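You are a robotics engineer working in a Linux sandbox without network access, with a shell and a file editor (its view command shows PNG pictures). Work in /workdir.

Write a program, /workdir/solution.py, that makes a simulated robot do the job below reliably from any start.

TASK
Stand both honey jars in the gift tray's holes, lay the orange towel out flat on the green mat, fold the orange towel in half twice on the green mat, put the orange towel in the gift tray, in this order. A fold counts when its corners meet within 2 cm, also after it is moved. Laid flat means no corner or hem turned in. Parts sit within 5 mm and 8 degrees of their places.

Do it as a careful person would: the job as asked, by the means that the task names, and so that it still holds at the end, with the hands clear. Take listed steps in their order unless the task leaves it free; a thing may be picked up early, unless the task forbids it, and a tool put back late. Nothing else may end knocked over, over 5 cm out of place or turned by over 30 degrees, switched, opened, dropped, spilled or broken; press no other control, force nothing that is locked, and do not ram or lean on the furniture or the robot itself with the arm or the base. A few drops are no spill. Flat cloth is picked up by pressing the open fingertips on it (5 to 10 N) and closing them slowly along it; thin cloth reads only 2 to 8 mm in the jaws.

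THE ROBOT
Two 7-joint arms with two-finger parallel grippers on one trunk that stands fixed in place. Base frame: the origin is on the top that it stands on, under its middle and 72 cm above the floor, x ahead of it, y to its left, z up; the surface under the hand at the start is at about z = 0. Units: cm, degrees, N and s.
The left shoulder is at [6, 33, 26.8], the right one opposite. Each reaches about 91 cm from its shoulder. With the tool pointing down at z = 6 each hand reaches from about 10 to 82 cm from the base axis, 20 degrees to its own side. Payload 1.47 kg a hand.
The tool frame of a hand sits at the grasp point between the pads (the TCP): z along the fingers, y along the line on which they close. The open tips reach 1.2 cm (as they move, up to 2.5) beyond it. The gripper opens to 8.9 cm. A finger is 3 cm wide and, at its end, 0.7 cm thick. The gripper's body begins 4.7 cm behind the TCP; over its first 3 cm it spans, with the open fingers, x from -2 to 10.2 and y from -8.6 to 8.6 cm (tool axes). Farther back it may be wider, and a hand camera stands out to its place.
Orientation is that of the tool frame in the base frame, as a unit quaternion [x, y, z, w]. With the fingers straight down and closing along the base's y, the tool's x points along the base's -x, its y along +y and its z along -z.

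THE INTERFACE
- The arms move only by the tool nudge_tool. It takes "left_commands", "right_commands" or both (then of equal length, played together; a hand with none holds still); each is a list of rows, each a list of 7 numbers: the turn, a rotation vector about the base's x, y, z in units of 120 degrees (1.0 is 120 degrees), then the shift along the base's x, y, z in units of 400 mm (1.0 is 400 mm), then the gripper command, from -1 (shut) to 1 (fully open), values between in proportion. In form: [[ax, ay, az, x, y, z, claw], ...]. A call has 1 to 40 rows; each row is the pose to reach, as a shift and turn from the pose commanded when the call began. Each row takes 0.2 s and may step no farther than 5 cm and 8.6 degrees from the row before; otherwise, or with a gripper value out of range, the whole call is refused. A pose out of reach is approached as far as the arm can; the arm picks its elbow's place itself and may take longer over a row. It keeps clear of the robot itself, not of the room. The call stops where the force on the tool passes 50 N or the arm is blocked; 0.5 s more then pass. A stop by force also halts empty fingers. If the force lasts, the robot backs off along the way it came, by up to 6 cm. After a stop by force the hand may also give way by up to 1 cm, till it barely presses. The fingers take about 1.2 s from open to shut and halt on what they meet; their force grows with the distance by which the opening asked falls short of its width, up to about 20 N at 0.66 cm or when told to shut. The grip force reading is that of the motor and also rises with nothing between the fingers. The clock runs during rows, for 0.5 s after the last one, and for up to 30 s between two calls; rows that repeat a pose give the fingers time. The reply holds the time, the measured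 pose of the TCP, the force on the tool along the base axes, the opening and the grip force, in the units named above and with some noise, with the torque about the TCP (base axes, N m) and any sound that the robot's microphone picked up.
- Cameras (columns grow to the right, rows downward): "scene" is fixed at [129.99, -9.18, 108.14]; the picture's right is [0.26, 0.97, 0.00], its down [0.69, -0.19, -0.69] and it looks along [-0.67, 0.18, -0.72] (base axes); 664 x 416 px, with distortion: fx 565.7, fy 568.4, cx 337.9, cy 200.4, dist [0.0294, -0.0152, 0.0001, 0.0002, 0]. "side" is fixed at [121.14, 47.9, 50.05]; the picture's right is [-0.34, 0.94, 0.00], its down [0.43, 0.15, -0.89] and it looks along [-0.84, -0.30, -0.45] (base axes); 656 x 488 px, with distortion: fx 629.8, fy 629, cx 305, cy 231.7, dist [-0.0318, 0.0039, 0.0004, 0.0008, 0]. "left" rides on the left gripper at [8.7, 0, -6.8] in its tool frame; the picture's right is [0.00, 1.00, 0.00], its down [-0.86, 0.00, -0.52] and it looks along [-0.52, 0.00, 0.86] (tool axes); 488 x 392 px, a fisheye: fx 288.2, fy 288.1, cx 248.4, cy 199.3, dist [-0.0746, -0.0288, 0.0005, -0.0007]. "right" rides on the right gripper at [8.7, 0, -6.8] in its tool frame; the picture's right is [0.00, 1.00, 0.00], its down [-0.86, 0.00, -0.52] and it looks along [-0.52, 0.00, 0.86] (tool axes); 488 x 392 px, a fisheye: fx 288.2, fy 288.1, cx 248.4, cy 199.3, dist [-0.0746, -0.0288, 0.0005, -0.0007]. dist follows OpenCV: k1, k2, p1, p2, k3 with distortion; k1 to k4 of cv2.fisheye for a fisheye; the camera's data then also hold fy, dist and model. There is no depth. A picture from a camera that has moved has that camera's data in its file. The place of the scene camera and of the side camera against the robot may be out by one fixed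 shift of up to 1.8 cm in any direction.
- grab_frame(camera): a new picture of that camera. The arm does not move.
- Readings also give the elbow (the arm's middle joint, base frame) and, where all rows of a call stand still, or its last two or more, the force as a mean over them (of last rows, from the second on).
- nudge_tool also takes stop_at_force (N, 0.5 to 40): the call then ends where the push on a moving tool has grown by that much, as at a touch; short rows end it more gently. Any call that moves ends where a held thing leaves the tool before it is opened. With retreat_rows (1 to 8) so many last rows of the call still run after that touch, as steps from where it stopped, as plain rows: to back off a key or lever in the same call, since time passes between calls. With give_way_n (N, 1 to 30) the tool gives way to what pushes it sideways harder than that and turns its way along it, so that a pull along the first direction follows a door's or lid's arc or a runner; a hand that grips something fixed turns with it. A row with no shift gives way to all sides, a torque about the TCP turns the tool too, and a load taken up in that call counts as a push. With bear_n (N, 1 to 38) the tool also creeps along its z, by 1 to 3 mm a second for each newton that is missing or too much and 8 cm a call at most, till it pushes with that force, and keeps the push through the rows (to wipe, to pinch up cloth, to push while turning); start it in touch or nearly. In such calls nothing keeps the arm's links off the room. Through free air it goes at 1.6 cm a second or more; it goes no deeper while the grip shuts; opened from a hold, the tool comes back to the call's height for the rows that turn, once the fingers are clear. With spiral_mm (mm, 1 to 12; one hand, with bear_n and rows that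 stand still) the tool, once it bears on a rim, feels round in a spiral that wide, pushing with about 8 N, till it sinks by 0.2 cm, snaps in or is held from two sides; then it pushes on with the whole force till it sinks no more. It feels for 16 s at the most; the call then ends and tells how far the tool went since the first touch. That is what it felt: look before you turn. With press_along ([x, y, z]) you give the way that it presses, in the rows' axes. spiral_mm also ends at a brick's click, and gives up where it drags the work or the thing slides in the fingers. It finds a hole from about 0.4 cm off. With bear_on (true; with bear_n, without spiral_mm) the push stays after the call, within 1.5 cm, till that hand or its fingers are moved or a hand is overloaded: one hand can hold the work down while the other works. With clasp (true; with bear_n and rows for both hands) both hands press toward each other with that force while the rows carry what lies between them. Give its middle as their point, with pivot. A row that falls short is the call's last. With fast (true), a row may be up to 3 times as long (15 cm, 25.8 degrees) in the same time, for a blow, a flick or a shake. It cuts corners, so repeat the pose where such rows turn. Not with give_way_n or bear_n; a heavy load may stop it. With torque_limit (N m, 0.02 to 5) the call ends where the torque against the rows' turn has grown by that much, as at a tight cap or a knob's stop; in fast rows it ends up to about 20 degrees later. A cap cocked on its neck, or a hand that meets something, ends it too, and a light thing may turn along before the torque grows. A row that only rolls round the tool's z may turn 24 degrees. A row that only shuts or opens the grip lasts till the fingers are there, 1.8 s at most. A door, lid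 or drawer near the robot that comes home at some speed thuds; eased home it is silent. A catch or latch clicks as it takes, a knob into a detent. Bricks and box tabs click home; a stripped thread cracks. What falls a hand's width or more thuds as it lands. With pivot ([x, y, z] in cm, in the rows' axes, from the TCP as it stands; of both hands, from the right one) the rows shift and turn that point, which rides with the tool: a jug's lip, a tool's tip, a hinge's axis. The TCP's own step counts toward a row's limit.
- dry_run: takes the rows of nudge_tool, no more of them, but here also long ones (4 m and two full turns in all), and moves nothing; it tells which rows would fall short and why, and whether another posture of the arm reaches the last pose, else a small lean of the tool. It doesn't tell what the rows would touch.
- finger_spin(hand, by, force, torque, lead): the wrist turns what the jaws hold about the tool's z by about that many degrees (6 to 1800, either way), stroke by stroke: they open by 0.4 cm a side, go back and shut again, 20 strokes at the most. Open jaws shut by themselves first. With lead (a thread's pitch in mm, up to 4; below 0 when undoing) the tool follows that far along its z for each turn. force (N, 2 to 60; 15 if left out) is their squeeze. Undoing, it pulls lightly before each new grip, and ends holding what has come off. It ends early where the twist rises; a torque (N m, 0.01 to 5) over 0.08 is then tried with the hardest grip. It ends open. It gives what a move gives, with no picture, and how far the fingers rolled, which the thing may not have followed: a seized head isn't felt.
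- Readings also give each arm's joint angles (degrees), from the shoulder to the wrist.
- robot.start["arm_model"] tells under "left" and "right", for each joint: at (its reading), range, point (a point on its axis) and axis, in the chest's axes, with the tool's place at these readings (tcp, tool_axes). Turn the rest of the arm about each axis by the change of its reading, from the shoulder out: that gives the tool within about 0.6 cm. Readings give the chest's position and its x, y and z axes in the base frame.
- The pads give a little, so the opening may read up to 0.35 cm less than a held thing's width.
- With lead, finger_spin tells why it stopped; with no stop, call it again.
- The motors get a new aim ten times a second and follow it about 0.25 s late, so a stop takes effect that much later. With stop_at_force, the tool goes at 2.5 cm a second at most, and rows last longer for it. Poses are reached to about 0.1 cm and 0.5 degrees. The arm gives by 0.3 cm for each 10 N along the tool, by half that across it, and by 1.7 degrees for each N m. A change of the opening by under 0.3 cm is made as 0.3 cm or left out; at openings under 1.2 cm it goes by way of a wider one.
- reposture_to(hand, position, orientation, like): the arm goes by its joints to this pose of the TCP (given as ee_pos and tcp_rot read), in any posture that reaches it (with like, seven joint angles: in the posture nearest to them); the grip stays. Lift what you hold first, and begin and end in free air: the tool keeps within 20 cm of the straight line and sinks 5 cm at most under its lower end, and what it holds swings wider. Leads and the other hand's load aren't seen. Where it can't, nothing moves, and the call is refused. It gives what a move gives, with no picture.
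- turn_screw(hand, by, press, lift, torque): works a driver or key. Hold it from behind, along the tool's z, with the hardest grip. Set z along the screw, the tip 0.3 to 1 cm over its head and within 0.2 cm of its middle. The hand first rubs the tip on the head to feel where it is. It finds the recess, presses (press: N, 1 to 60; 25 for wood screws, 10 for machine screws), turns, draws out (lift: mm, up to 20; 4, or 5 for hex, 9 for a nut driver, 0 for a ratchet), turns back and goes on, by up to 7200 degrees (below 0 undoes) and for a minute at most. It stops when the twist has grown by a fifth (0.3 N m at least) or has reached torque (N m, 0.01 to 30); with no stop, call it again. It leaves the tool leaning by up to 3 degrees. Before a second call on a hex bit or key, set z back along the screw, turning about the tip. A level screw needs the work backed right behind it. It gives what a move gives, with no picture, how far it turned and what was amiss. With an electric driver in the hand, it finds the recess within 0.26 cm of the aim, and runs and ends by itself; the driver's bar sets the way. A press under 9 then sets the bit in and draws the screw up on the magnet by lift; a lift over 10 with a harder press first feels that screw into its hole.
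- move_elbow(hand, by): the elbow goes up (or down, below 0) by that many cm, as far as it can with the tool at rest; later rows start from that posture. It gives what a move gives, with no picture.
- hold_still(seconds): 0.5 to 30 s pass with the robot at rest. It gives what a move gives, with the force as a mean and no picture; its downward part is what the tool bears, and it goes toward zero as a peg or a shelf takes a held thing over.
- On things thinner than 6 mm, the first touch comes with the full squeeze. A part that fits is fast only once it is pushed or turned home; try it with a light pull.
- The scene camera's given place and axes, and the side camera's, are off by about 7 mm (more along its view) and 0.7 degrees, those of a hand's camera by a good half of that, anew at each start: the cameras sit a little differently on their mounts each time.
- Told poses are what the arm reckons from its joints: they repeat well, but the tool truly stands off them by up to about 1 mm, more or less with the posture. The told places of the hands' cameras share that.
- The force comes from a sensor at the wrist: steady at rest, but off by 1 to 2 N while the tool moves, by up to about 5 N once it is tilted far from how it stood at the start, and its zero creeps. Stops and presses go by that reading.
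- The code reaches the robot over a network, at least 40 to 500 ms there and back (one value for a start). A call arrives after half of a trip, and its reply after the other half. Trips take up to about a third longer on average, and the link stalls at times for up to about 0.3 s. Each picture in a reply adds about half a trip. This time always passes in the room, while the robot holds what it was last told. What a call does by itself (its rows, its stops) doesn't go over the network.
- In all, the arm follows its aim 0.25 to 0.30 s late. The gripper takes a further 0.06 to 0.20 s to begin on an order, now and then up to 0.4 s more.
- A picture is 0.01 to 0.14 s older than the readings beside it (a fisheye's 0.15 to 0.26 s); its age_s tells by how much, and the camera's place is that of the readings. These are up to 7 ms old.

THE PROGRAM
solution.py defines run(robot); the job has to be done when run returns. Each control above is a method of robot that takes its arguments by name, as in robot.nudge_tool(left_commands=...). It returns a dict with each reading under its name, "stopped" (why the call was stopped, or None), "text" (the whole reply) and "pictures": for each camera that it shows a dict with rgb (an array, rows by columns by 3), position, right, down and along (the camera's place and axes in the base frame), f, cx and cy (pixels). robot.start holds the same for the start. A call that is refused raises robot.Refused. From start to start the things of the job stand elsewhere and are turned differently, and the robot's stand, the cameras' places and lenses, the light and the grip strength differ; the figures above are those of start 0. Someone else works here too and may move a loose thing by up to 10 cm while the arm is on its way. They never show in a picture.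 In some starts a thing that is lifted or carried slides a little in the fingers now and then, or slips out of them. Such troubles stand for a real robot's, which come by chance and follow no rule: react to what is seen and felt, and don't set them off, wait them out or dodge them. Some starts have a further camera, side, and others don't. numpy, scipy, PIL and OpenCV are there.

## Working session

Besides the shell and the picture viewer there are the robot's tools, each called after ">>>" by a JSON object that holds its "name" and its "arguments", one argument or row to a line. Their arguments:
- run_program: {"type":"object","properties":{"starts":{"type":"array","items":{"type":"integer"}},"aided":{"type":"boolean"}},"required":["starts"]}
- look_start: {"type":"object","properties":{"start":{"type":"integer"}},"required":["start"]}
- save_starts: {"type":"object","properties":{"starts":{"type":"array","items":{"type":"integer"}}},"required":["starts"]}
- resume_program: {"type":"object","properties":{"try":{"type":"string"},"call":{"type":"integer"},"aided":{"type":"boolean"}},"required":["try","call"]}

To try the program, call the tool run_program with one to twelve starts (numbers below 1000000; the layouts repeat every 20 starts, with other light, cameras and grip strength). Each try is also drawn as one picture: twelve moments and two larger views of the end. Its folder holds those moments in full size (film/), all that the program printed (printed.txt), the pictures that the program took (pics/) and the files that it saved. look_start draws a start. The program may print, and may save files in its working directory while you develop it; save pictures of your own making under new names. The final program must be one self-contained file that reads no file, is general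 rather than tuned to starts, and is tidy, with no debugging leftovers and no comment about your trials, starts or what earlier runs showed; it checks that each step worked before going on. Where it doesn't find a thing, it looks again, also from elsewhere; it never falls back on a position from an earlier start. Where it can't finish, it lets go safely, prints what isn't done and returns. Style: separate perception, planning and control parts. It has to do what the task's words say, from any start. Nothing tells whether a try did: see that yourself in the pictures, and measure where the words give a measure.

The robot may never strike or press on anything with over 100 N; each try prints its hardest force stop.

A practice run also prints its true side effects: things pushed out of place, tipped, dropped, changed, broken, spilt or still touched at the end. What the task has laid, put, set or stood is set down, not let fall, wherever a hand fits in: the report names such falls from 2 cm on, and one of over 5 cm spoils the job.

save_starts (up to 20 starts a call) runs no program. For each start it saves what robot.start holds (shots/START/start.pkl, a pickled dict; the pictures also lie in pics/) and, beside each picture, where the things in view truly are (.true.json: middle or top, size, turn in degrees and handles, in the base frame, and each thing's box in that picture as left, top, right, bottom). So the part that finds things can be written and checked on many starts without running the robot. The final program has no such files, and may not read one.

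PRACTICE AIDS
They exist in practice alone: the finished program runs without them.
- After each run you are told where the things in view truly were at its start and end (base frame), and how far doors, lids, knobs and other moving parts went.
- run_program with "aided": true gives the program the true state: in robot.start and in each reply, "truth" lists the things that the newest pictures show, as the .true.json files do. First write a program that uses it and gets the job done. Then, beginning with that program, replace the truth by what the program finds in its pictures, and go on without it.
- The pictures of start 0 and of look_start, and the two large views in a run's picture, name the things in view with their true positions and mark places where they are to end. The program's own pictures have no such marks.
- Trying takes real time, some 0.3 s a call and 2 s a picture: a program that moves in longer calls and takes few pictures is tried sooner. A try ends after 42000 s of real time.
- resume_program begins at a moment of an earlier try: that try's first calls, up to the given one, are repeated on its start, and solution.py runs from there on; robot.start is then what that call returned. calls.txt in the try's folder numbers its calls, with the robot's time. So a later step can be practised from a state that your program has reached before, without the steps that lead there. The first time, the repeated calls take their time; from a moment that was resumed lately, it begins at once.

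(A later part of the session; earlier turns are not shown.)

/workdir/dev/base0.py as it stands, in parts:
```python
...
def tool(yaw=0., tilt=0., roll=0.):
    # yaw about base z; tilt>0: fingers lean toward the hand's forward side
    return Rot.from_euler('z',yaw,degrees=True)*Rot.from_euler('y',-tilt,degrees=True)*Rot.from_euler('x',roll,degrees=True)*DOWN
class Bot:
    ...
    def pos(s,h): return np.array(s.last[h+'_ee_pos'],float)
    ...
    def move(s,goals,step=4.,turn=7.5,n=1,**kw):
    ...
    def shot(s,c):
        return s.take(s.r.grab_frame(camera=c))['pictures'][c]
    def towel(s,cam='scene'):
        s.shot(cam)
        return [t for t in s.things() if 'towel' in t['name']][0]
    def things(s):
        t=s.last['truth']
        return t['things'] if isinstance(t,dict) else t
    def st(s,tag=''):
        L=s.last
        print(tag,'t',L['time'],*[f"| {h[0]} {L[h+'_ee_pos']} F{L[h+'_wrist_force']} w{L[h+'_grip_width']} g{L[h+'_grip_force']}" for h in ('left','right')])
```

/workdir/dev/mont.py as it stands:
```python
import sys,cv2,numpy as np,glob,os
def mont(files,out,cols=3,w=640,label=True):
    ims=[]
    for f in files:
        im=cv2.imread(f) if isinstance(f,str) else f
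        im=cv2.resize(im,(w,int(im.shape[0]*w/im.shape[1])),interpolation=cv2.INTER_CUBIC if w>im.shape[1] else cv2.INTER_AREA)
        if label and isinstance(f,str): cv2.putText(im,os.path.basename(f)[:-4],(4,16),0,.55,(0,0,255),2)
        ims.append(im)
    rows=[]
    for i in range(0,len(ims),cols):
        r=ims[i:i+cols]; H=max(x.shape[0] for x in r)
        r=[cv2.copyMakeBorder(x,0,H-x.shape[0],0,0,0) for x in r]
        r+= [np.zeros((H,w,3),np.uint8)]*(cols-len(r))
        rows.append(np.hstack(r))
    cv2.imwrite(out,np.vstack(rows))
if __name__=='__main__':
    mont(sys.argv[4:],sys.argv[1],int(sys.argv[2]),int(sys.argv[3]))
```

View /workdir/dev/m.png

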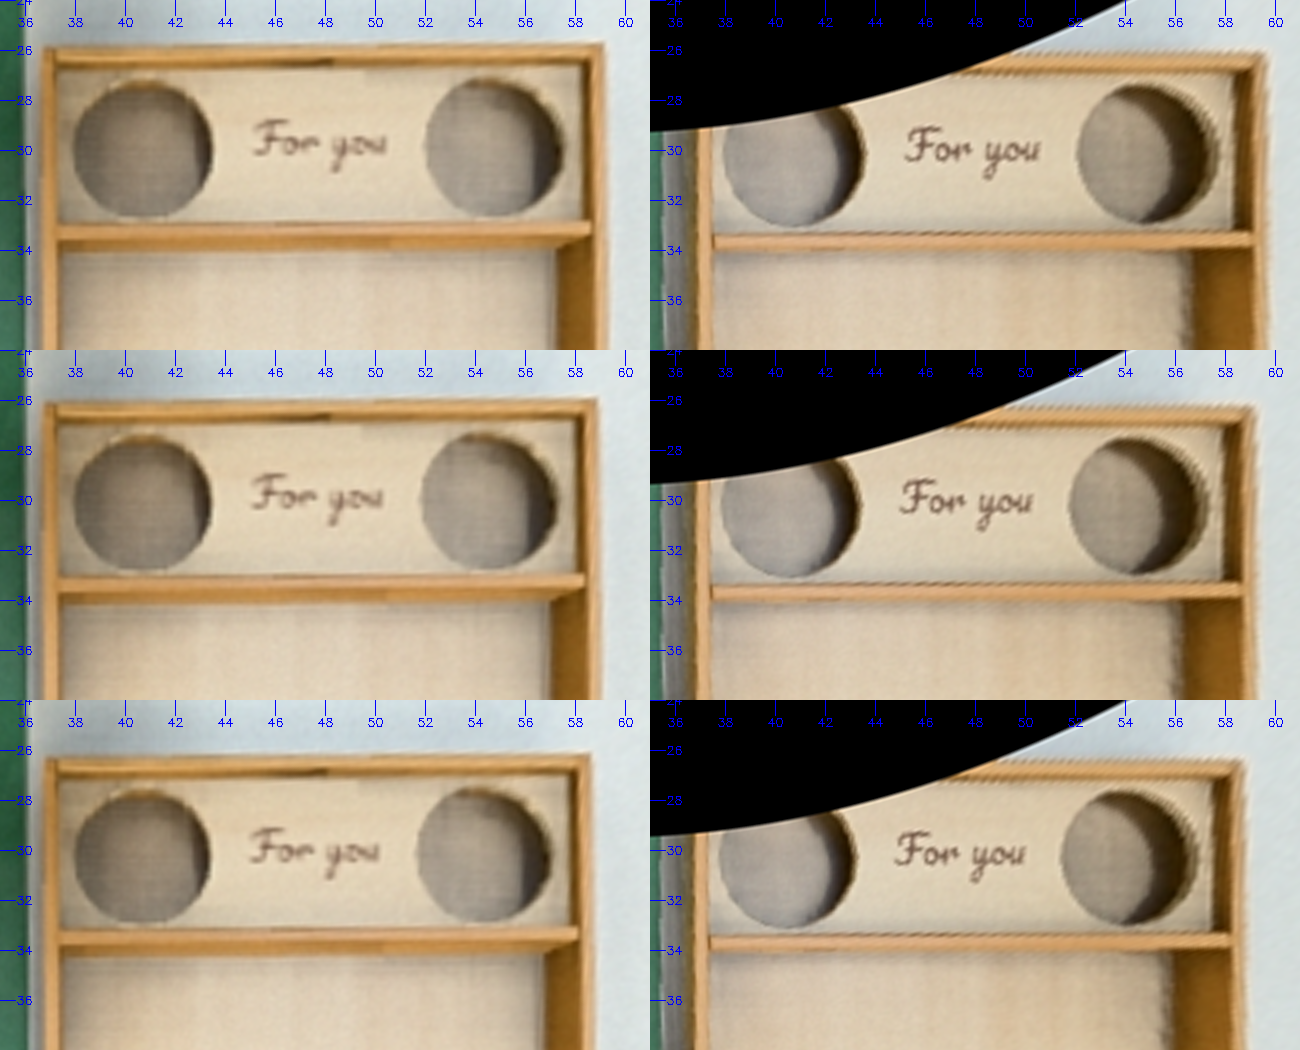

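```bash
cd /workdir && cat >> dev/base0.py <<'E'
    def corners(s,tag='',cam='scene'):
        t=s.towel(cam); c=np.array(t['own_corners'])
        print(tag,'corners',c.tolist(),'open',t['lies_open'],'top',t['top_z'],'d',[round(float(np.linalg.norm(c[i]-c[(i+1)%4])),1) for i in range(4)])
        return c
    def pinch(s,goals,w=3.0,F=6,above=6):
        """goals: hand -> (xy, rot)"""
        s.move({h:([*g[0],above],g[1],w) for h,g in goals.items()})
        s.move({h:([*g[0],3.3],g[1],w) for h,g in goals.items()},step=2)
        for h,g in goals.items():
            s.move({h:([*g[0],1.5],g[1],w)},stop_at_force=2,step=.5)
        s.st('touch')
        s.move({h:(None,None,0) for h in goals},n=7,bear_n=F)
        s.st('pinched')
E
cat > dev/e2.py <<'E'
def run(robot):
    b=Bot(robot)
    T=b.things(); jars=[t for t in T if 'jar' in t['name']]; tray=[t for t in T if 'tray' in t['name'] and 'centre' in t][0]['centre']
    jars.sort(key=lambda j:-j['centre'][1])
    for j,dy in zip(jars,(7,-7)):
        x,y,_=j['centre']
        b.move({'left':([x,y,14],tool(0),7)})
        b.move({'left':([x,y,6.3],tool(0),7)})
        b.move({'left':(None,None,0)},n=5); b.st('grip')
        b.move({'left':([x,y,14],tool(0),0)})
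        hx,hy=tray[0]-13.9,tray[1]+dy
        b.move({'left':([hx,hy,14],tool(0),0)})
        b.move({'left':([hx,hy,10],tool(0),0)}); b.shot('left')
        r=b.move({'left':([hx,hy,6],tool(0),0)},stop_at_force=4,step=.5); b.st('down')
        if b.pos('left')[2]>7.5:
            r=b.move({'left':(None,None,0)},n=3,bear_n=8,spiral_mm=6); print(r['text'][-300:]); b.st('spiral')
        b.move({'left':(None,None,7)},n=5)
        b.move({'left':([hx,hy,16],tool(0),7)})
    b.move({'left':([35,45,30],tool(0),7)})
    c=b.corners()
    print([t for t in b.things() if 'jar' in t['name']])
    b.pinch({'right':(c[2][:2]+[-1.2,0.3],tool(0))},w=3.5)
    b.move({'right':([55,-15,20],None,0)})
    b.move({'right':([45,5,60],None,0)})
    robot.hold_still(seconds=1.5)
    b.corners('hang'); b.shot('side')
E
cat dev/base0.py dev/e2.py > solution.py
```

```text
(no output)
```

>>> {"name": "run_program", "arguments": {
  "starts": [0],
  "aided": true
}}

```text
start 0: the program ran to its end; ended at 58 s after 32 calls; force stops 0; side effects: gift towel is still touched; picture: runs/003_start0/film.png
truly, at the start (base frame, cm): little honey jar middle [42.1, 20.3, 3.8], turned 66.0 degrees; little honey jar middle [42.7, 30.6, 3.8], turned 115.0 degrees; orange towel middle [49.5, -22.0, 2.1], its own corners [[38.7, -31.2, 0.6], [40.2, -22.8, 0.1], [61.4, -16.7, 0.7], [45.2, -26.2, 5.6]], 20% lying open; green mat top [40.0, 10.5, 0.0], turned 90.0 degrees; gift tray top [47.5, 48.0, 0.5], turned 90.0 degrees; gift tray middle [44.0, 48.0, 1.8], turned 90.0 degrees
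truly, at the end (base frame, cm): little honey jar middle [30.1, 41.0, 4.3], turned 65.0 degrees; little honey jar middle [30.1, 55.0, 4.3], turned 116.0 degrees; orange towel middle [44.8, -0.8, 22.2], its own corners [[44.5, -5.8, 0.1], [52.8, 4.5, 8.7], [48.9, -0.7, 46.4], [47.3, 5.2, 21.1]], 9% lying open; green mat top [40.0, 10.5, 0.0], turned 90.0 degrees; gift tray top [47.5, 48.0, 0.5], turned 90.0 degrees; gift tray middle [44.1, 48.0, 1.8], turned 90.0 degrees
grip t 5.1 | l [42.75, 30.57, 6.26] F[-0.2, -0.1, 0.5] w5.17 g19.8 | r [56.17, -3.19, 27.37] F[-0.1, 0.0, 0.0] w8.89 g0.1
STOP stopped in row 8 (left hand): the force on the tool changed by as much as was asked; the commanded pose now lies on the row's line, as far along as the tool got
down t 13.3 | l [30.1, 54.98, 6.74] F[0.0, -0.2, -2.4] w5.17 g20.0 | r [56.17, -3.19, 27.37] F[-0.1, 0.1, 0.0] w8.89 g0.1
grip t 24.0 | l [42.1, 20.4, 6.36] F[1.4, -0.8, 2.6] w5.17 g19.9 | r [56.17, -3.2, 27.38] F[-0.1, 0.2, 0.0] w8.89 g0.1
STOP stopped in row 5 (left hand): the force on the tool changed by as much as was asked; the commanded pose now lies on the row's line, as far along as the tool got
down t 31.0 | l [30.14, 40.99, 8.69] F[0.1, -0.2, -2.5] w5.17 g19.5 | r [56.17, -3.2, 27.36] F[-0.2, -0.1, 0.0] w8.89 g0.1
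STOP stopped in row 3 (left hand): it sank and bears again, or is held from two sides; the commanded pose is now the measured one
20.0, -360.0]
the left tool went since the first touch: [-0.07, -0.08, -1.84]
chest position: [0.0, 0.02, 26.8]
chest axes: [[1.0, 0.0, 0.0], [0.0, 1.0, 0.0], [0.0, 0.0, 1.0]]
stopped in row 3 (left hand): it sank and bears again, or is held from two sides; the commanded pose is now the measured one
spiral t 34.8 | l [30.06, 40.93, 6.86] F[0.0, -0.1, -2.4] w5.17 g19.0 | r [56.17, -3.2, 27.35] F[-0.2, 0.0, -0.1] w8.89 g0.1
 corners [[38.7, -31.2, 0.6], [40.2, -22.8, 0.1], [61.4, -16.7, 0.7], [45.2, -26.2, 5.6]] open 0.2 top 5.6 d [8.5, 22.1, 19.4, 9.6]
[{'name': 'little honey jar', 'centre': [30.1, 41.0, 4.3], 'size': [5.2, 5.2, 7.6], 'yaw': 65.0, 'tilt': 0, 'foot_top_z': [0.5, 8.1]}, {'name': 'little honey jar', 'centre': [30.1, 55.0, 4.3], 'size': [5.2, 5.2, 7.6], 'yaw': 116.0, 'tilt': 0, 'foot_top_z': [0.5, 8.1]}]
STOP stopped in row 4 (right hand): the force on the tool changed by as much as was asked; the commanded pose now lies on the row's line, as far along as the tool got
touch t 46.1 | l [35.04, 44.98, 30.0] F[-0.1, -0.1, -0.1] w7.0 g0.0 | r [60.2, -16.44, 2.6] F[0.0, -0.2, 1.4] w3.52 g0.1
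pinched t 49.6 | l [35.03, 44.98, 30.0] F[-0.1, -0.1, 0.0] w7.0 g0.0 | r [60.28, -16.32, 2.63] F[0.3, 0.9, 4.8] w0.24 g19.9
hang corners [[44.5, -5.8, 0.1], [52.9, 4.4, 8.7], [48.9, -0.7, 46.4], [47.2, 5.2, 21.1]] open 0.09 top 47.7 d [15.8, 38.3, 26.0, 23.9]
```

```bash
cd /workdir; P=runs/003_start0; tail -8 $P/calls.txt; ls $P/pics | tail -6; python3 dev/mont.py dev/m.png 2 640 $(ls $P/pics/*png | tail -2)
```

```text
25 44.6 s nudge_tool
26 46.1 s nudge_tool
27 49.6 s nudge_tool
28 51.5 s nudge_tool
29 54.6 s nudge_tool
30 56.9 s hold_still
31 57.3 s grab_frame
32 57.8 s grab_frame
030_scene.json
030_scene.png
041_scene.json
041_scene.png
042_side.json
042_side.png
```

View /workdir/dev/m.png

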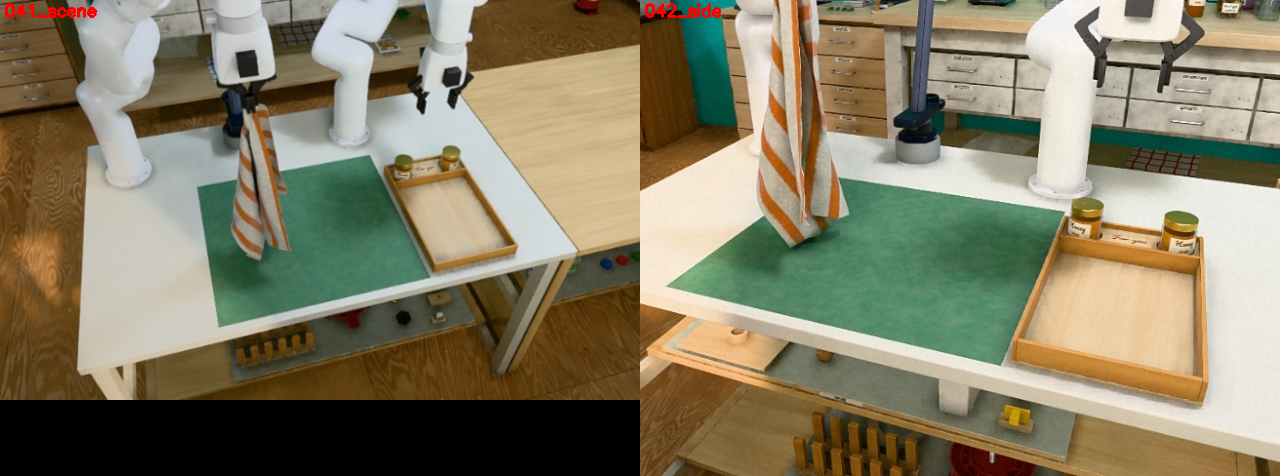

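```bash
cd /workdir && cat > dev/e3.py <<'E'
def run(robot):
    b=Bot(robot)
    b.st()
    b.move({'left':([30,45,35],tool(0),7),'right':([42,15,58],tool(40,45),0)}); b.st()
    robot.hold_still(seconds=1)
    b.corners('hang'); 
    b.move({'right':([40,15,50],tool(30,30),0)},step=2)
    b.move({'right':([40,-25,12],tool(0,0),0)},step=3)
    b.move({'left':([42,12,36],tool(0,-31),8.9)}); b.shot('left')
    c=b.corners('laid')
    d=c[2][:2]-c[0][:2]; d/=np.linalg.norm(d)
    b.pinch({'left':(c[0][:2]+d*2.0,tool(0))},w=3.5)
    b.move({'left':([40,30,35],None,0),'right':([40,-19,35],None,0)},step=3); b.st()
    b.corners('stretched'); b.shot('side')
    b.move({'left':([55,30,28],None,0),'right':([55,-19,28],None,0)},step=3); b.st()
    b.move({'left':([25,30,4],None,0),'right':([25,-19,4],None,0)},step=3); b.st()
    b.corners('laid2'); b.shot('side')
    b.move({'left':(None,None,4),'right':(None,None,4)},n=4)
    b.move({'left':([25,30,15],None,4),'right':([25,-19,15],None,4)})
    b.move({'left':([42,10,36],tool(0,-31),8.9),'right':([35,-30,25],None,4)}); b.shot('left')
    b.corners('laid3')
E
cat dev/base0.py dev/e3.py > solution.py
```

```text
(no output)
```

>>> {"name": "resume_program", "arguments": {
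  "try": "runs/003_start0",
  "call": 30,
  "aided": true
}}

```text
start 0: the program ran to its end; ended at 103 s after 24 calls; force stops 0; side effects: none; picture: runs/004_start0/film.png
truly, at the start (base frame, cm): little honey jar middle [42.1, 20.3, 3.8], turned 66.0 degrees; little honey jar middle [42.7, 30.6, 3.8], turned 115.0 degrees; orange towel middle [49.5, -22.0, 2.1], its own corners [[38.7, -31.2, 0.6], [40.2, -22.8, 0.1], [61.4, -16.7, 0.7], [45.2, -26.2, 5.6]], 20% lying open; green mat top [40.0, 10.5, 0.0], turned 90.0 degrees; gift tray top [47.5, 48.0, 0.5], turned 90.0 degrees; gift tray middle [44.0, 48.0, 1.8], turned 90.0 degrees
truly, at the end (base frame, cm): little honey jar middle [30.1, 41.0, 4.3], turned 65.0 degrees; little honey jar middle [30.1, 55.0, 4.3], turned 116.0 degrees; orange towel middle [35.6, -14.1, 1.0], its own corners [[34.0, 8.8, 0.2], [42.7, -5.0, 0.5], [21.3, -17.6, 4.6], [45.6, -26.3, 0.1]], 35% lying open; green mat top [40.0, 10.5, 0.0], turned 90.0 degrees; gift tray top [47.5, 48.0, 0.5], turned 90.0 degrees
 t 56.9 | l [35.04, 45.0, 29.99] F[0.0, -0.1, -0.1] w7.0 g0.1 | r [47.75, -0.66, 48.65] F[-0.2, 0.0, -0.4] w0.24 g19.5
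 t 59.4 | l [29.96, 45.01, 35.04] F[0.1, 0.0, 0.0] w7.0 g0.0 | r [41.96, 15.03, 57.99] F[-0.6, -0.1, -0.5] w0.24 g20.2
hang corners [[39.0, 13.2, 4.3], [39.6, 19.6, 16.0], [43.9, 16.6, 57.2], [43.9, 9.1, 29.3]] open 0.1 top 57.6 d [13.3, 41.5, 28.9, 25.8]
laid corners [[40.3, 12.0, 0.1], [41.1, 8.3, 1.1], [41.2, -25.0, 9.6], [38.7, -11.8, 0.1]] open 0.37 top 11.0 d [3.9, 34.4, 16.5, 23.9]
STOP stopped in row 3 (left hand): the force on the tool changed by as much as was asked; the commanded pose now lies on the row's line, as far along as the tool got
touch t 77.3 | l [40.37, 9.86, 2.82] F[0.1, 0.1, 0.9] w3.43 g0.4 | r [39.98, -25.0, 11.97] F[0.1, 0.2, 0.0] w0.24 g19.5
pinched t 81.1 | l [40.43, 9.83, 2.74] F[0.4, -1.2, 4.6] w0.0 g16.0 | r [39.97, -25.0, 11.97] F[0.1, 0.3, 0.0] w0.24 g20.3
 t 84.6 | l [39.91, 30.13, 34.78] F[0.3, 0.0, -0.1] w0.0 g16.6 | r [40.01, -19.0, 35.0] F[-0.1, -0.1, 0.2] w0.24 g19.7
stretched corners [[34.5, 9.0, 0.3], [42.8, -4.6, 0.1], [41.2, -19.0, 32.7], [36.9, -26.9, 7.0]] open 0.21 top 34.1 d [15.9, 35.7, 27.2, 36.6]
 t 88.2 | l [54.98, 29.86, 28.02] F[0.1, 0.0, 0.1] w0.0 g15.5 | r [54.94, -19.05, 28.0] F[-0.1, 0.1, -0.1] w0.24 g19.8
 t 92.5 | l [25.0, 30.03, 3.92] F[0.0, 0.0, 0.2] w0.0 g16.5 | r [25.04, -19.02, 4.02] F[0.2, -0.2, 0.5] w0.24 g19.4
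laid2 corners [[34.0, 8.8, 0.2], [42.7, -5.0, 0.5], [26.3, -19.0, 1.7], [45.5, -26.2, 0.1]] open 0.34 top 3.7 d [16.3, 21.6, 20.6, 36.8]
laid3 corners [[34.0, 8.8, 0.2], [42.7, -5.0, 0.5], [21.3, -17.6, 4.6], [45.6, -26.3, 0.1]] open 0.35 top 4.6 d [16.3, 25.2, 26.2, 37.0]
```

```bash
cd /workdir; P=runs/004_start0; cat $P/calls.txt | tail -25 | tr '\n' ';'; ls $P/pics/*png; python3 dev/mont.py dev/m.png 3 520 $(ls $P/pics/*png | tail -9)
```

```text
30 56.9 s hold_still;31 59.4 s nudge_tool;32 61.2 s hold_still;33 61.6 s grab_frame;34 63.6 s nudge_tool;35 68.3 s nudge_tool;36 71.0 s nudge_tool;37 71.3 s grab_frame;38 71.8 s grab_frame;39 74.5 s nudge_tool;40 75.8 s nudge_tool;41 77.3 s nudge_tool;42 81.1 s nudge_tool;43 84.6 s nudge_tool;44 85.0 s grab_frame;45 85.5 s grab_frame;46 88.2 s nudge_tool;47 92.5 s nudge_tool;48 92.8 s grab_frame;49 93.3 s grab_frame;50 96.8 s nudge_tool;51 98.4 s nudge_tool;52 101.9 s nudge_tool;53 102.2 s grab_frame;54 102.8 s grab_frame;runs/004_start0/pics/044_scene.png
runs/004_start0/pics/049_left.png
runs/004_start0/pics/050_scene.png
runs/004_start0/pics/058_scene.png
runs/004_start0/pics/059_side.png
runs/004_start0/pics/063_scene.png
runs/004_start0/pics/064_side.png
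runs/004_start0/pics/069_left.png
runs/004_start0/pics/070_scene.png
```

View /workdir/dev/m.png

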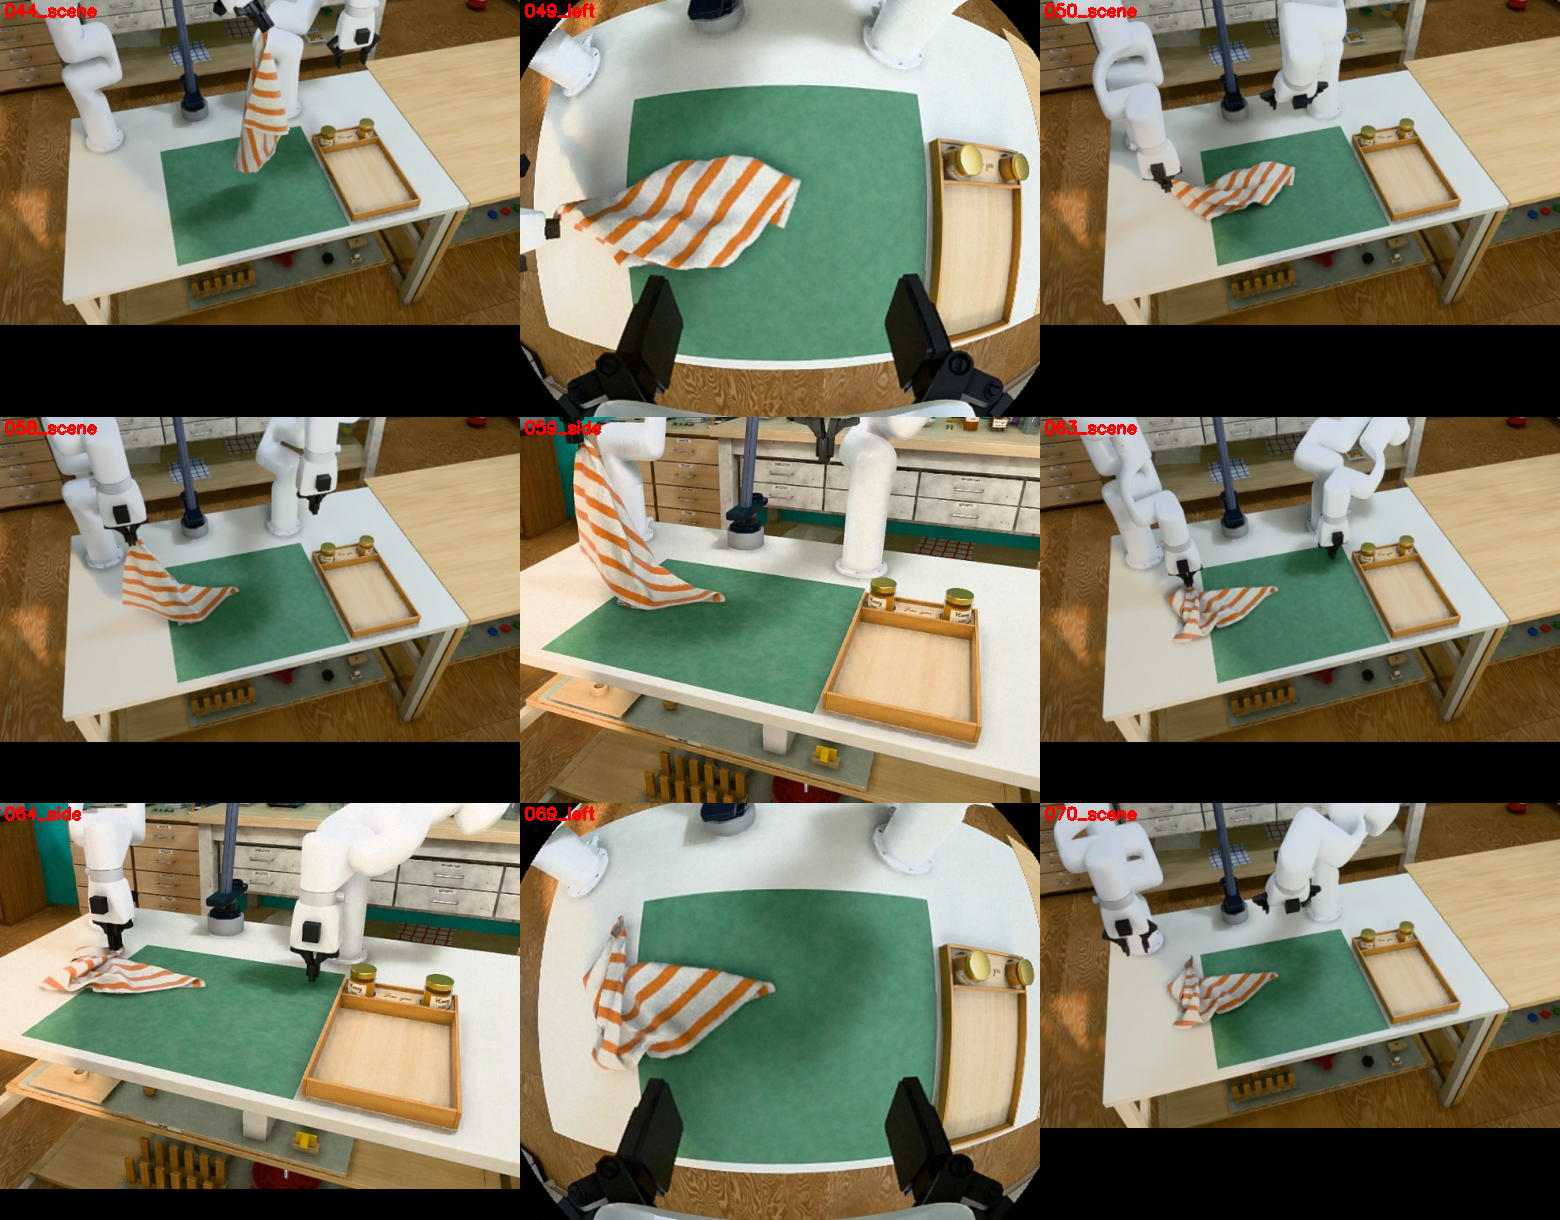

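```bash
cd /workdir && cat > dev/e4.py <<'E'
def run(robot):
    b=Bot(robot)
    c=b.corners()
    b.pinch({'left':(c[0][:2]+[0.3,-2.0],tool(-90+20)),'right':(c[3][:2]+[-1.5,1.0],tool(-30))},w=3.5)
    b.shot('left'); b.shot('right')
    b.move({'left':([40,20,38],tool(0),0),'right':([40,-10,38],tool(0),0)},step=3); b.st()
    b.corners('up'); 
    b.move({'left':([40,30,38],tool(0),0),'right':([40,-18,38],tool(0),0)},step=.5,stop_at_force=2.5); b.st()
    b.corners('stretched'); b.shot('side')
    d=b.pos('left')[1]-b.pos('right')[1]-0.5
    def both(x,z,step=3): b.move({'left':([x,10+d/2,z],None,0),'right':([x,10-d/2,z],None,0)},step=step); b.st()
    both(60,34); b.corners('pre')
    both(25,3.5,2.5)
    b.corners('laid2'); b.shot('side')
    b.move({'left':(None,None,4),'right':(None,None,4)},n=4)
    b.move({h:(b.pos(h)+[0,0,10],None,4) for h in ('left','right')})
    b.move({'left':([42,10,36],tool(0,-31),8.9),'right':([35,-30,25],None,4)}); b.shot('left')
    b.corners('laid3')
E
cat dev/base0.py dev/e4.py > solution.py
```

```text
(no output)
```

>>> {"name": "resume_program", "arguments": {
  "try": "runs/004_start0",
  "call": 54,
  "aided": true
}}

```text
start 0: the program ran to its end; ended at 147 s after 23 calls; force stops 0; side effects: none; picture: runs/005_start0/film.png
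truly, at the start (base frame, cm): little honey jar middle [42.1, 20.3, 3.8], turned 66.0 degrees; little honey jar middle [42.7, 30.6, 3.8], turned 115.0 degrees; orange towel middle [49.5, -22.0, 2.1], its own corners [[38.7, -31.2, 0.6], [40.2, -22.8, 0.1], [61.4, -16.7, 0.7], [45.2, -26.2, 5.6]], 20% lying open; green mat top [40.0, 10.5, 0.0], turned 90.0 degrees; gift tray top [47.5, 48.0, 0.5], turned 90.0 degrees; gift tray middle [44.0, 48.0, 1.8], turned 90.0 degrees
truly, at the end (base frame, cm): little honey jar middle [30.1, 41.0, 4.3], turned 65.0 degrees; little honey jar middle [30.1, 55.0, 4.3], turned 116.0 degrees; orange towel middle [37.4, 10.2, 0.2], its own corners [[24.0, 30.5, 0.1], [55.5, 29.4, 0.2], [48.8, -13.7, 0.5], [26.7, -9.2, 0.3]], 87% lying open; green mat top [40.0, 10.5, 0.0], turned 90.0 degrees; gift tray top [47.5, 48.0, 0.5], turned 90.0 degrees
 corners [[34.0, 8.8, 0.2], [42.7, -5.0, 0.5], [21.3, -17.6, 4.6], [45.6, -26.3, 0.1]] open 0.35 top 4.6 d [16.3, 25.2, 26.2, 37.0]
STOP stopped in row 3 (left hand): the force on the tool changed by as much as was asked; the commanded pose now lies on the row's line, as far along as the tool got
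STOP stopped in row 4 (right hand): the force on the tool changed by as much as was asked; the commanded pose now lies on the row's line, as far along as the tool got
touch t 112.3 | l [34.35, 6.79, 2.69] F[0.3, 0.0, 0.9] w3.52 g0.1 | r [44.15, -25.29, 2.62] F[0.2, 0.2, 1.3] w3.43 g0.4
pinched t 120.6 | l [34.36, 6.69, 2.69] F[-1.3, 0.5, 5.6] w0.4 g4.1 | r [44.18, -25.29, 2.87] F[-0.9, 0.7, 6.2] w0.59 g8.9
 t 125.1 | l [39.9, 20.05, 37.84] F[0.0, -0.1, -0.4] w0.15 g19.8 | r [39.85, -9.99, 37.72] F[0.0, 0.1, 0.1] w0.2 g19.9
up corners [[38.9, 18.3, 32.0], [47.5, 22.8, 6.2], [42.4, -13.7, 9.8], [40.7, -11.1, 34.7]] open 0.24 top 36.1 d [27.6, 37.0, 25.1, 29.6]
STOP stopped in row 9 (right hand): the force on the tool changed by as much as was asked; the commanded pose now lies on the row's line, as far along as the tool got
 t 128.3 | l [40.03, 23.65, 37.86] F[-0.1, -2.2, -0.3] w0.15 g20.3 | r [39.91, -12.8, 37.81] F[-0.1, 2.5, -0.2] w0.2 g20.4
stretched corners [[40.2, 25.7, 31.7], [48.9, 24.0, 8.0], [39.4, -14.1, 9.0], [40.9, -13.8, 34.7]] open 0.17 top 36.2 d [25.3, 39.3, 25.7, 39.6]
 t 131.8 | l [59.97, 27.96, 33.97] F[-0.1, -0.4, -0.3] w0.15 g20.1 | r [60.08, -8.09, 34.02] F[-0.2, 0.4, -0.1] w0.2 g20.2
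pre corners [[60.2, 30.3, 27.9], [66.2, 30.3, 3.9], [59.4, -9.2, 5.2], [61.0, -9.1, 30.7]] open 0.19 top 32.4 d [24.7, 40.1, 25.6, 39.5]
 t 137.0 | l [24.99, 28.07, 3.52] F[0.1, -0.5, 0.2] w0.15 g20.0 | r [24.97, -7.93, 3.46] F[0.1, 0.4, 0.4] w0.2 g20.0
laid2 corners [[24.1, 29.5, 0.1], [55.4, 29.4, 0.2], [48.8, -13.7, 0.5], [26.0, -8.9, 0.3]] open 0.85 top 2.5 d [31.3, 43.6, 23.3, 38.4]
laid3 corners [[24.0, 30.5, 0.1], [55.5, 29.4, 0.2], [48.8, -13.7, 0.5], [26.7, -9.2, 0.3]] open 0.87 top 2.0 d [31.5, 43.6, 22.6, 39.8]
```

```bash
cd /workdir; P=$(ls -d runs/* | tail -1); cat $P/calls.txt | tail -25 | tr '\n' ';'; python3 dev/mont.py dev/m.png 3 500 $(ls $P/pics/*png | tail -10 | head -9)
```

```text
53 102.2 s grab_frame;54 102.8 s grab_frame;55 103.3 s grab_frame;56 107.9 s nudge_tool;57 109.2 s nudge_tool;58 110.7 s nudge_tool;59 112.3 s nudge_tool;60 120.6 s nudge_tool;61 120.9 s grab_frame;62 121.4 s grab_frame;63 125.1 s nudge_tool;64 125.4 s grab_frame;65 128.3 s nudge_tool;66 128.6 s grab_frame;67 129.2 s grab_frame;68 131.8 s nudge_tool;69 132.1 s grab_frame;70 137.0 s nudge_tool;71 137.3 s grab_frame;72 137.8 s grab_frame;73 140.7 s nudge_tool;74 142.2 s nudge_tool;75 145.7 s nudge_tool;76 146.0 s grab_frame;77 146.5 s grab_frame;
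```

View /workdir/dev/m.png

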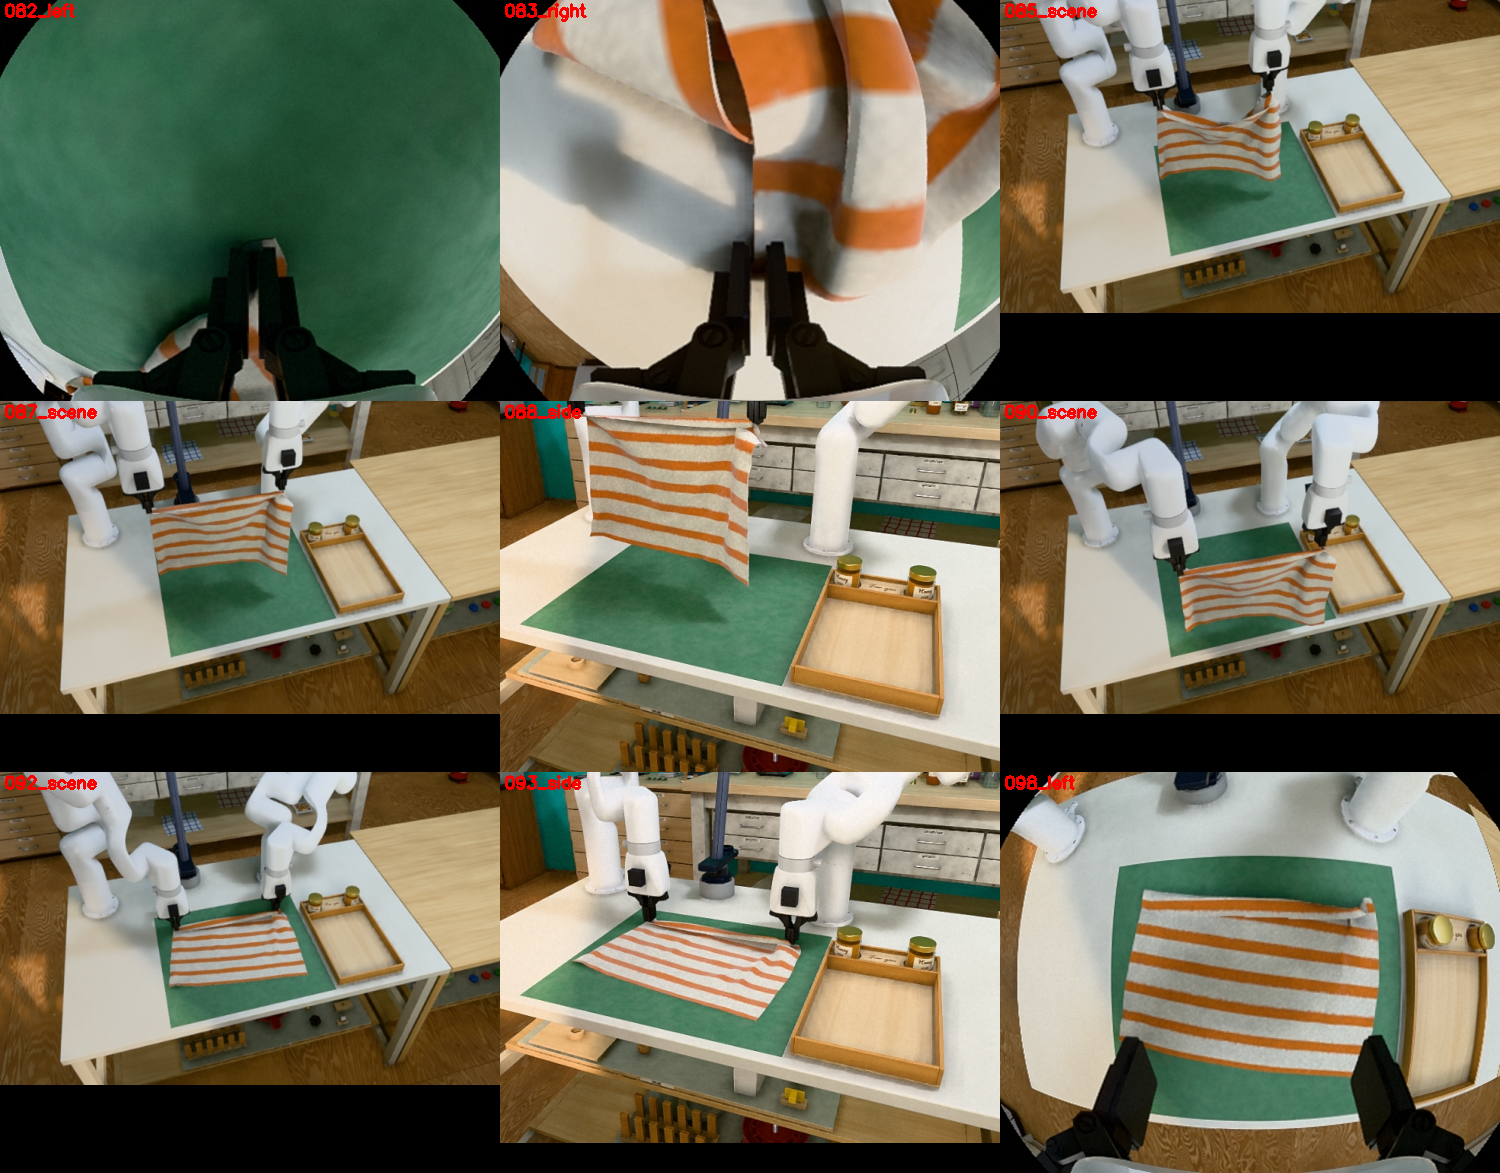

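```bash
cd /workdir && cat >> dev/base0.py <<'E'
    def pinch2(s,goals,w=2.5,F=6):
        """goals: hand -> (xy, rot); both hands at once"""
        s.move({h:([*g[0],7],g[1],w) for h,g in goals.items()})
        s.move({h:([*g[0],2.9],g[1],w) for h,g in goals.items()},step=2)
        s.move({h:(None,None,w) for h in goals},n=2,bear_n=F); s.st('touch')
        s.move({h:(None,None,0) for h in goals},n=6,bear_n=F); s.st('pinched')
    def look(s,tag='',at=(42,10)):
        s.move({'left':([*at,36],tool(0,-31),8.9),'right':([35,-30,25],tool(0),4)}); s.shot('left')
        return s.corners(tag,'left') if 0 else s.truth(tag)
    def truth(s,tag=''):
        t=[t for t in s.things() if 'towel' in t['name']][0]; c=np.array(t['own_corners'])
        print(tag,'corners',c.tolist(),'open',t['lies_open'],'top',t['top_z'],'d',[round(float(np.linalg.norm(c[i]-c[(i+1)%4])),1) for i in range(4)])
        return c
def unit(v): return v/np.linalg.norm(v)
def yaw_of(v):
    a=np.degrees(np.arctan2(v[1],v[0]))-90
    return (a+90)%180-90
E
cat > dev/e5.py <<'E'
def run(robot):
    b=Bot(robot)
    c=b.corners()[:,:2]
    u=unit(c[1]-c[2]); v=np.array([-u[1],u[0]]); y=yaw_of(u)
    b.pinch2({'left':(c[1]-u*2.0+v*0.0,tool(y)),'right':(c[2]+u*2.0+v*0.0,tool(y))},w=2.5)
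    b.shot('left'); b.shot('right')
    d=np.linalg.norm(b.pos('left')-b.pos('right'))
    def both(x,z,step=3): b.move({'left':([x,10+d/2,z],tool(0),0),'right':([x,10-d/2,z],tool(0),0)},step=step); b.st()
    both(35,36); b.shot('left'); b.shot('right')
    b.corners('up'); b.shot('side')
    both(24,34)
    both(56,3.2,2.5)
    b.corners('laid2')
    b.move({'left':(None,None,3),'right':(None,None,3)},n=4)
    b.move({h:(b.pos(h)+[0,0,10],None,3) for h in ('left','right')})
    b.look('laid3')
E
cat dev/base0.py dev/e5.py > solution.py
cat > dev/last.sh <<'E'
#!/bin/bash
# usage: last.sh cols width n
cd /workdir; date; P=$(ls -d runs/* | tail -1); echo $P; tail -1 $P/calls.txt; python3 dev/mont.py dev/m.png $1 $2 $(ls $P/pics/*png | grep -v /000_ | tail -$3)
E
chmod +x dev/last.sh
```

```text
(no output)
```

>>> {"name": "resume_program", "arguments": {
  "try": "runs/005_start0",
  "call": 77,
  "aided": true
}}

```text
start 0: the program ran to its end; ended at 179 s after 19 calls; force stops 0; side effects: none; picture: runs/006_start0/film.png
truly, at the start (base frame, cm): little honey jar middle [42.1, 20.3, 3.8], turned 66.0 degrees; little honey jar middle [42.7, 30.6, 3.8], turned 115.0 degrees; orange towel middle [49.5, -22.0, 2.1], its own corners [[38.7, -31.2, 0.6], [40.2, -22.8, 0.1], [61.4, -16.7, 0.7], [45.2, -26.2, 5.6]], 20% lying open; green mat top [40.0, 10.5, 0.0], turned 90.0 degrees; gift tray top [47.5, 48.0, 0.5], turned 90.0 degrees; gift tray middle [44.0, 48.0, 1.8], turned 90.0 degrees
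truly, at the end (base frame, cm): little honey jar middle [30.1, 41.0, 4.3], turned 65.0 degrees; little honey jar middle [30.1, 55.0, 4.3], turned 116.0 degrees; orange towel middle [37.4, 10.5, 0.2], its own corners [[24.4, 33.1, 0.1], [55.6, 29.5, 0.2], [49.0, -13.0, 0.5], [27.3, -9.0, 0.3]], 88% lying open; green mat top [40.0, 10.5, 0.0], turned 90.0 degrees; gift tray top [47.5, 48.0, 0.5], turned 90.0 degrees
 corners [[24.0, 30.5, 0.1], [55.5, 29.4, 0.2], [48.8, -13.7, 0.5], [26.7, -9.2, 0.3]] open 0.87 top 2.0 d [31.5, 43.6, 22.6, 39.8]
touch t 154.2 | l [55.19, 27.36, 2.68] F[-0.7, 0.5, 4.6] w2.53 g0.1 | r [49.13, -11.68, 2.67] F[-1.1, -0.3, 4.0] w2.35 g0.1
pinched t 156.8 | l [55.26, 27.25, 2.59] F[-0.1, -1.5, 5.1] w0.0 g16.0 | r [49.23, -11.69, 2.57] F[-0.8, -0.2, 5.2] w0.0 g16.7
STOP stopped in row 3 (left hand): the held thing left the tool; the commanded pose is now the measured one
 t 159.3 | l [51.85, 27.8, 7.79] F[0.1, 0.0, 0.1] w0.0 g16.1 | r [46.7, -11.42, 7.65] F[-0.1, 0.1, 0.2] w0.0 g16.2
up corners [[24.4, 33.1, 0.1], [55.6, 29.5, 0.2], [49.0, -13.0, 0.5], [27.3, -9.0, 0.3]] open 0.88 top 2.6 d [31.4, 43.0, 22.1, 42.2]
 t 164.8 | l [23.97, 29.71, 34.01] F[0.4, 0.3, 0.2] w0.0 g16.2 | r [24.0, -9.72, 34.06] F[-0.1, 0.0, -0.1] w0.0 g16.2
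 t 169.4 | l [56.03, 29.63, 3.17] F[0.1, 0.0, 0.0] w0.0 g16.3 | r [56.02, -9.7, 3.09] F[0.0, 0.2, 0.0] w0.0 g16.2
laid2 corners [[24.4, 33.1, 0.1], [55.6, 29.5, 0.2], [49.0, -13.0, 0.5], [27.3, -9.0, 0.3]] open 0.88 top 2.6 d [31.4, 43.0, 22.1, 42.2]
laid3 corners [[24.4, 33.1, 0.1], [55.6, 29.5, 0.2], [49.0, -13.0, 0.5], [27.3, -9.0, 0.3]] open 0.88 top 2.6 d [31.4, 43.0, 22.1, 42.2]
```

```bash
/workdir/dev/last.sh 4 400 8
```

```text
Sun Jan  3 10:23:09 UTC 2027
runs/006_start0
96 178.5 s grab_frame
```

View /workdir/dev/m.png

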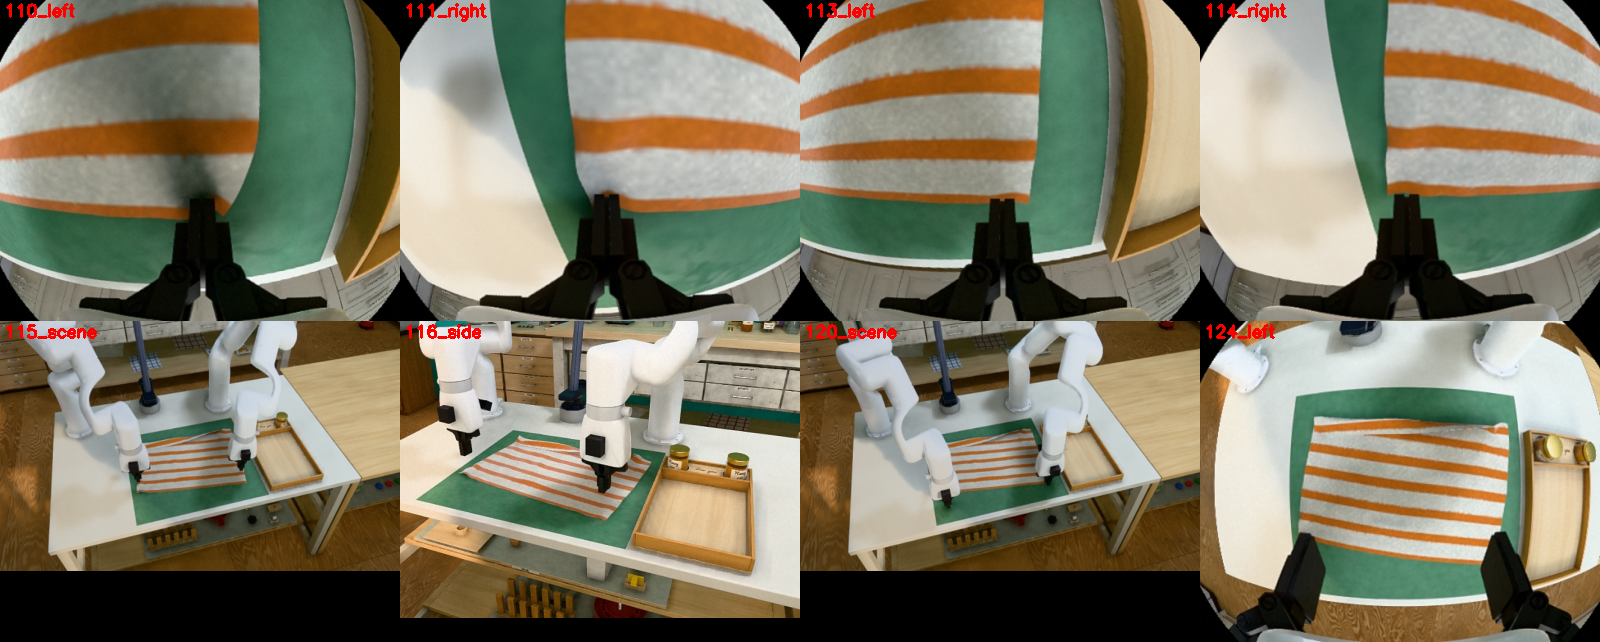

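```bash
cd /workdir && cat > dev/e6.py <<'E'
def run(robot):
    b=Bot(robot)
    c=b.corners()[:,:2]
    # w, u, v, angle of closing from hem (inward positive), F, rows
    V=[((4,2.8,.5,0,6),(4,2.8,1.5,0,6)),
       ((3,2.3,1.5,0,6),(3,2.3,.5,0,6)),
       ((4,1.0,1.0,0,6),(3,1.0,1.0,0,6)),
       ((4,1.5,2.5,90,6),(3,1.5,2.0,90,6)),
       ((4,1.5,1.0,90,6),(3,1.5,0.8,90,6)),
       ((4,2,2,45,6),(4,2,2,-45,6)),
       ((3,1.5,1.5,-45,9),(3,1.5,1.5,45,9)),
       ((2.5,2,1.5,0,9),(2.5,2,0.3,0,9))]
    for vl,vr in V:
        g={}; W={}
        for h,k,o,p in (('left',1,2,vl),('right',2,1,vr)):
            u=unit(c[o]-c[k]); v=np.array([-u[1],u[0]]); v=v*np.sign(-v[0])
            a=np.radians(p[3]); d=u*np.cos(a)+v*np.sin(a)
            y=yaw_of(d)
            if p[3]==90: y=(y%180-180) if h=='left' else y%180
            g[h]=(c[k]+u*p[1]+v*p[2],tool(y)); W[h]=p[0]
        F=vl[4]
        b.move({h:([*x[0],6],x[1],W[h]) for h,x in g.items()},n=2)
        b.move({h:([*x[0],2.9],x[1],W[h]) for h,x in g.items()},step=2)
        b.move({h:(None,None,W[h]) for h in g},n=1,bear_n=F)
        b.move({h:(None,None,0) for h in g},n=8,bear_n=F); print('=====',vl,vr); b.st('pinched')
        P={h:b.pos(h) for h in g}
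        b.move({h:(P[h]+[-1,0,5],None,0) for h in g},step=1.5); b.st('lifted')
        b.shot('left'); b.shot('right'); b.corners('up')
        b.move({h:(P[h]+[0,0,.6],None,0) for h in g},step=1.5)
        b.move({h:(None,None,4) for h in g},n=3)
        b.move({h:(P[h]+[0,0,5],None,4) for h in g})
        c=b.corners('after')[:,:2]
E
cat dev/base0.py dev/e6.py > solution.py
```

```text
(no output)
```

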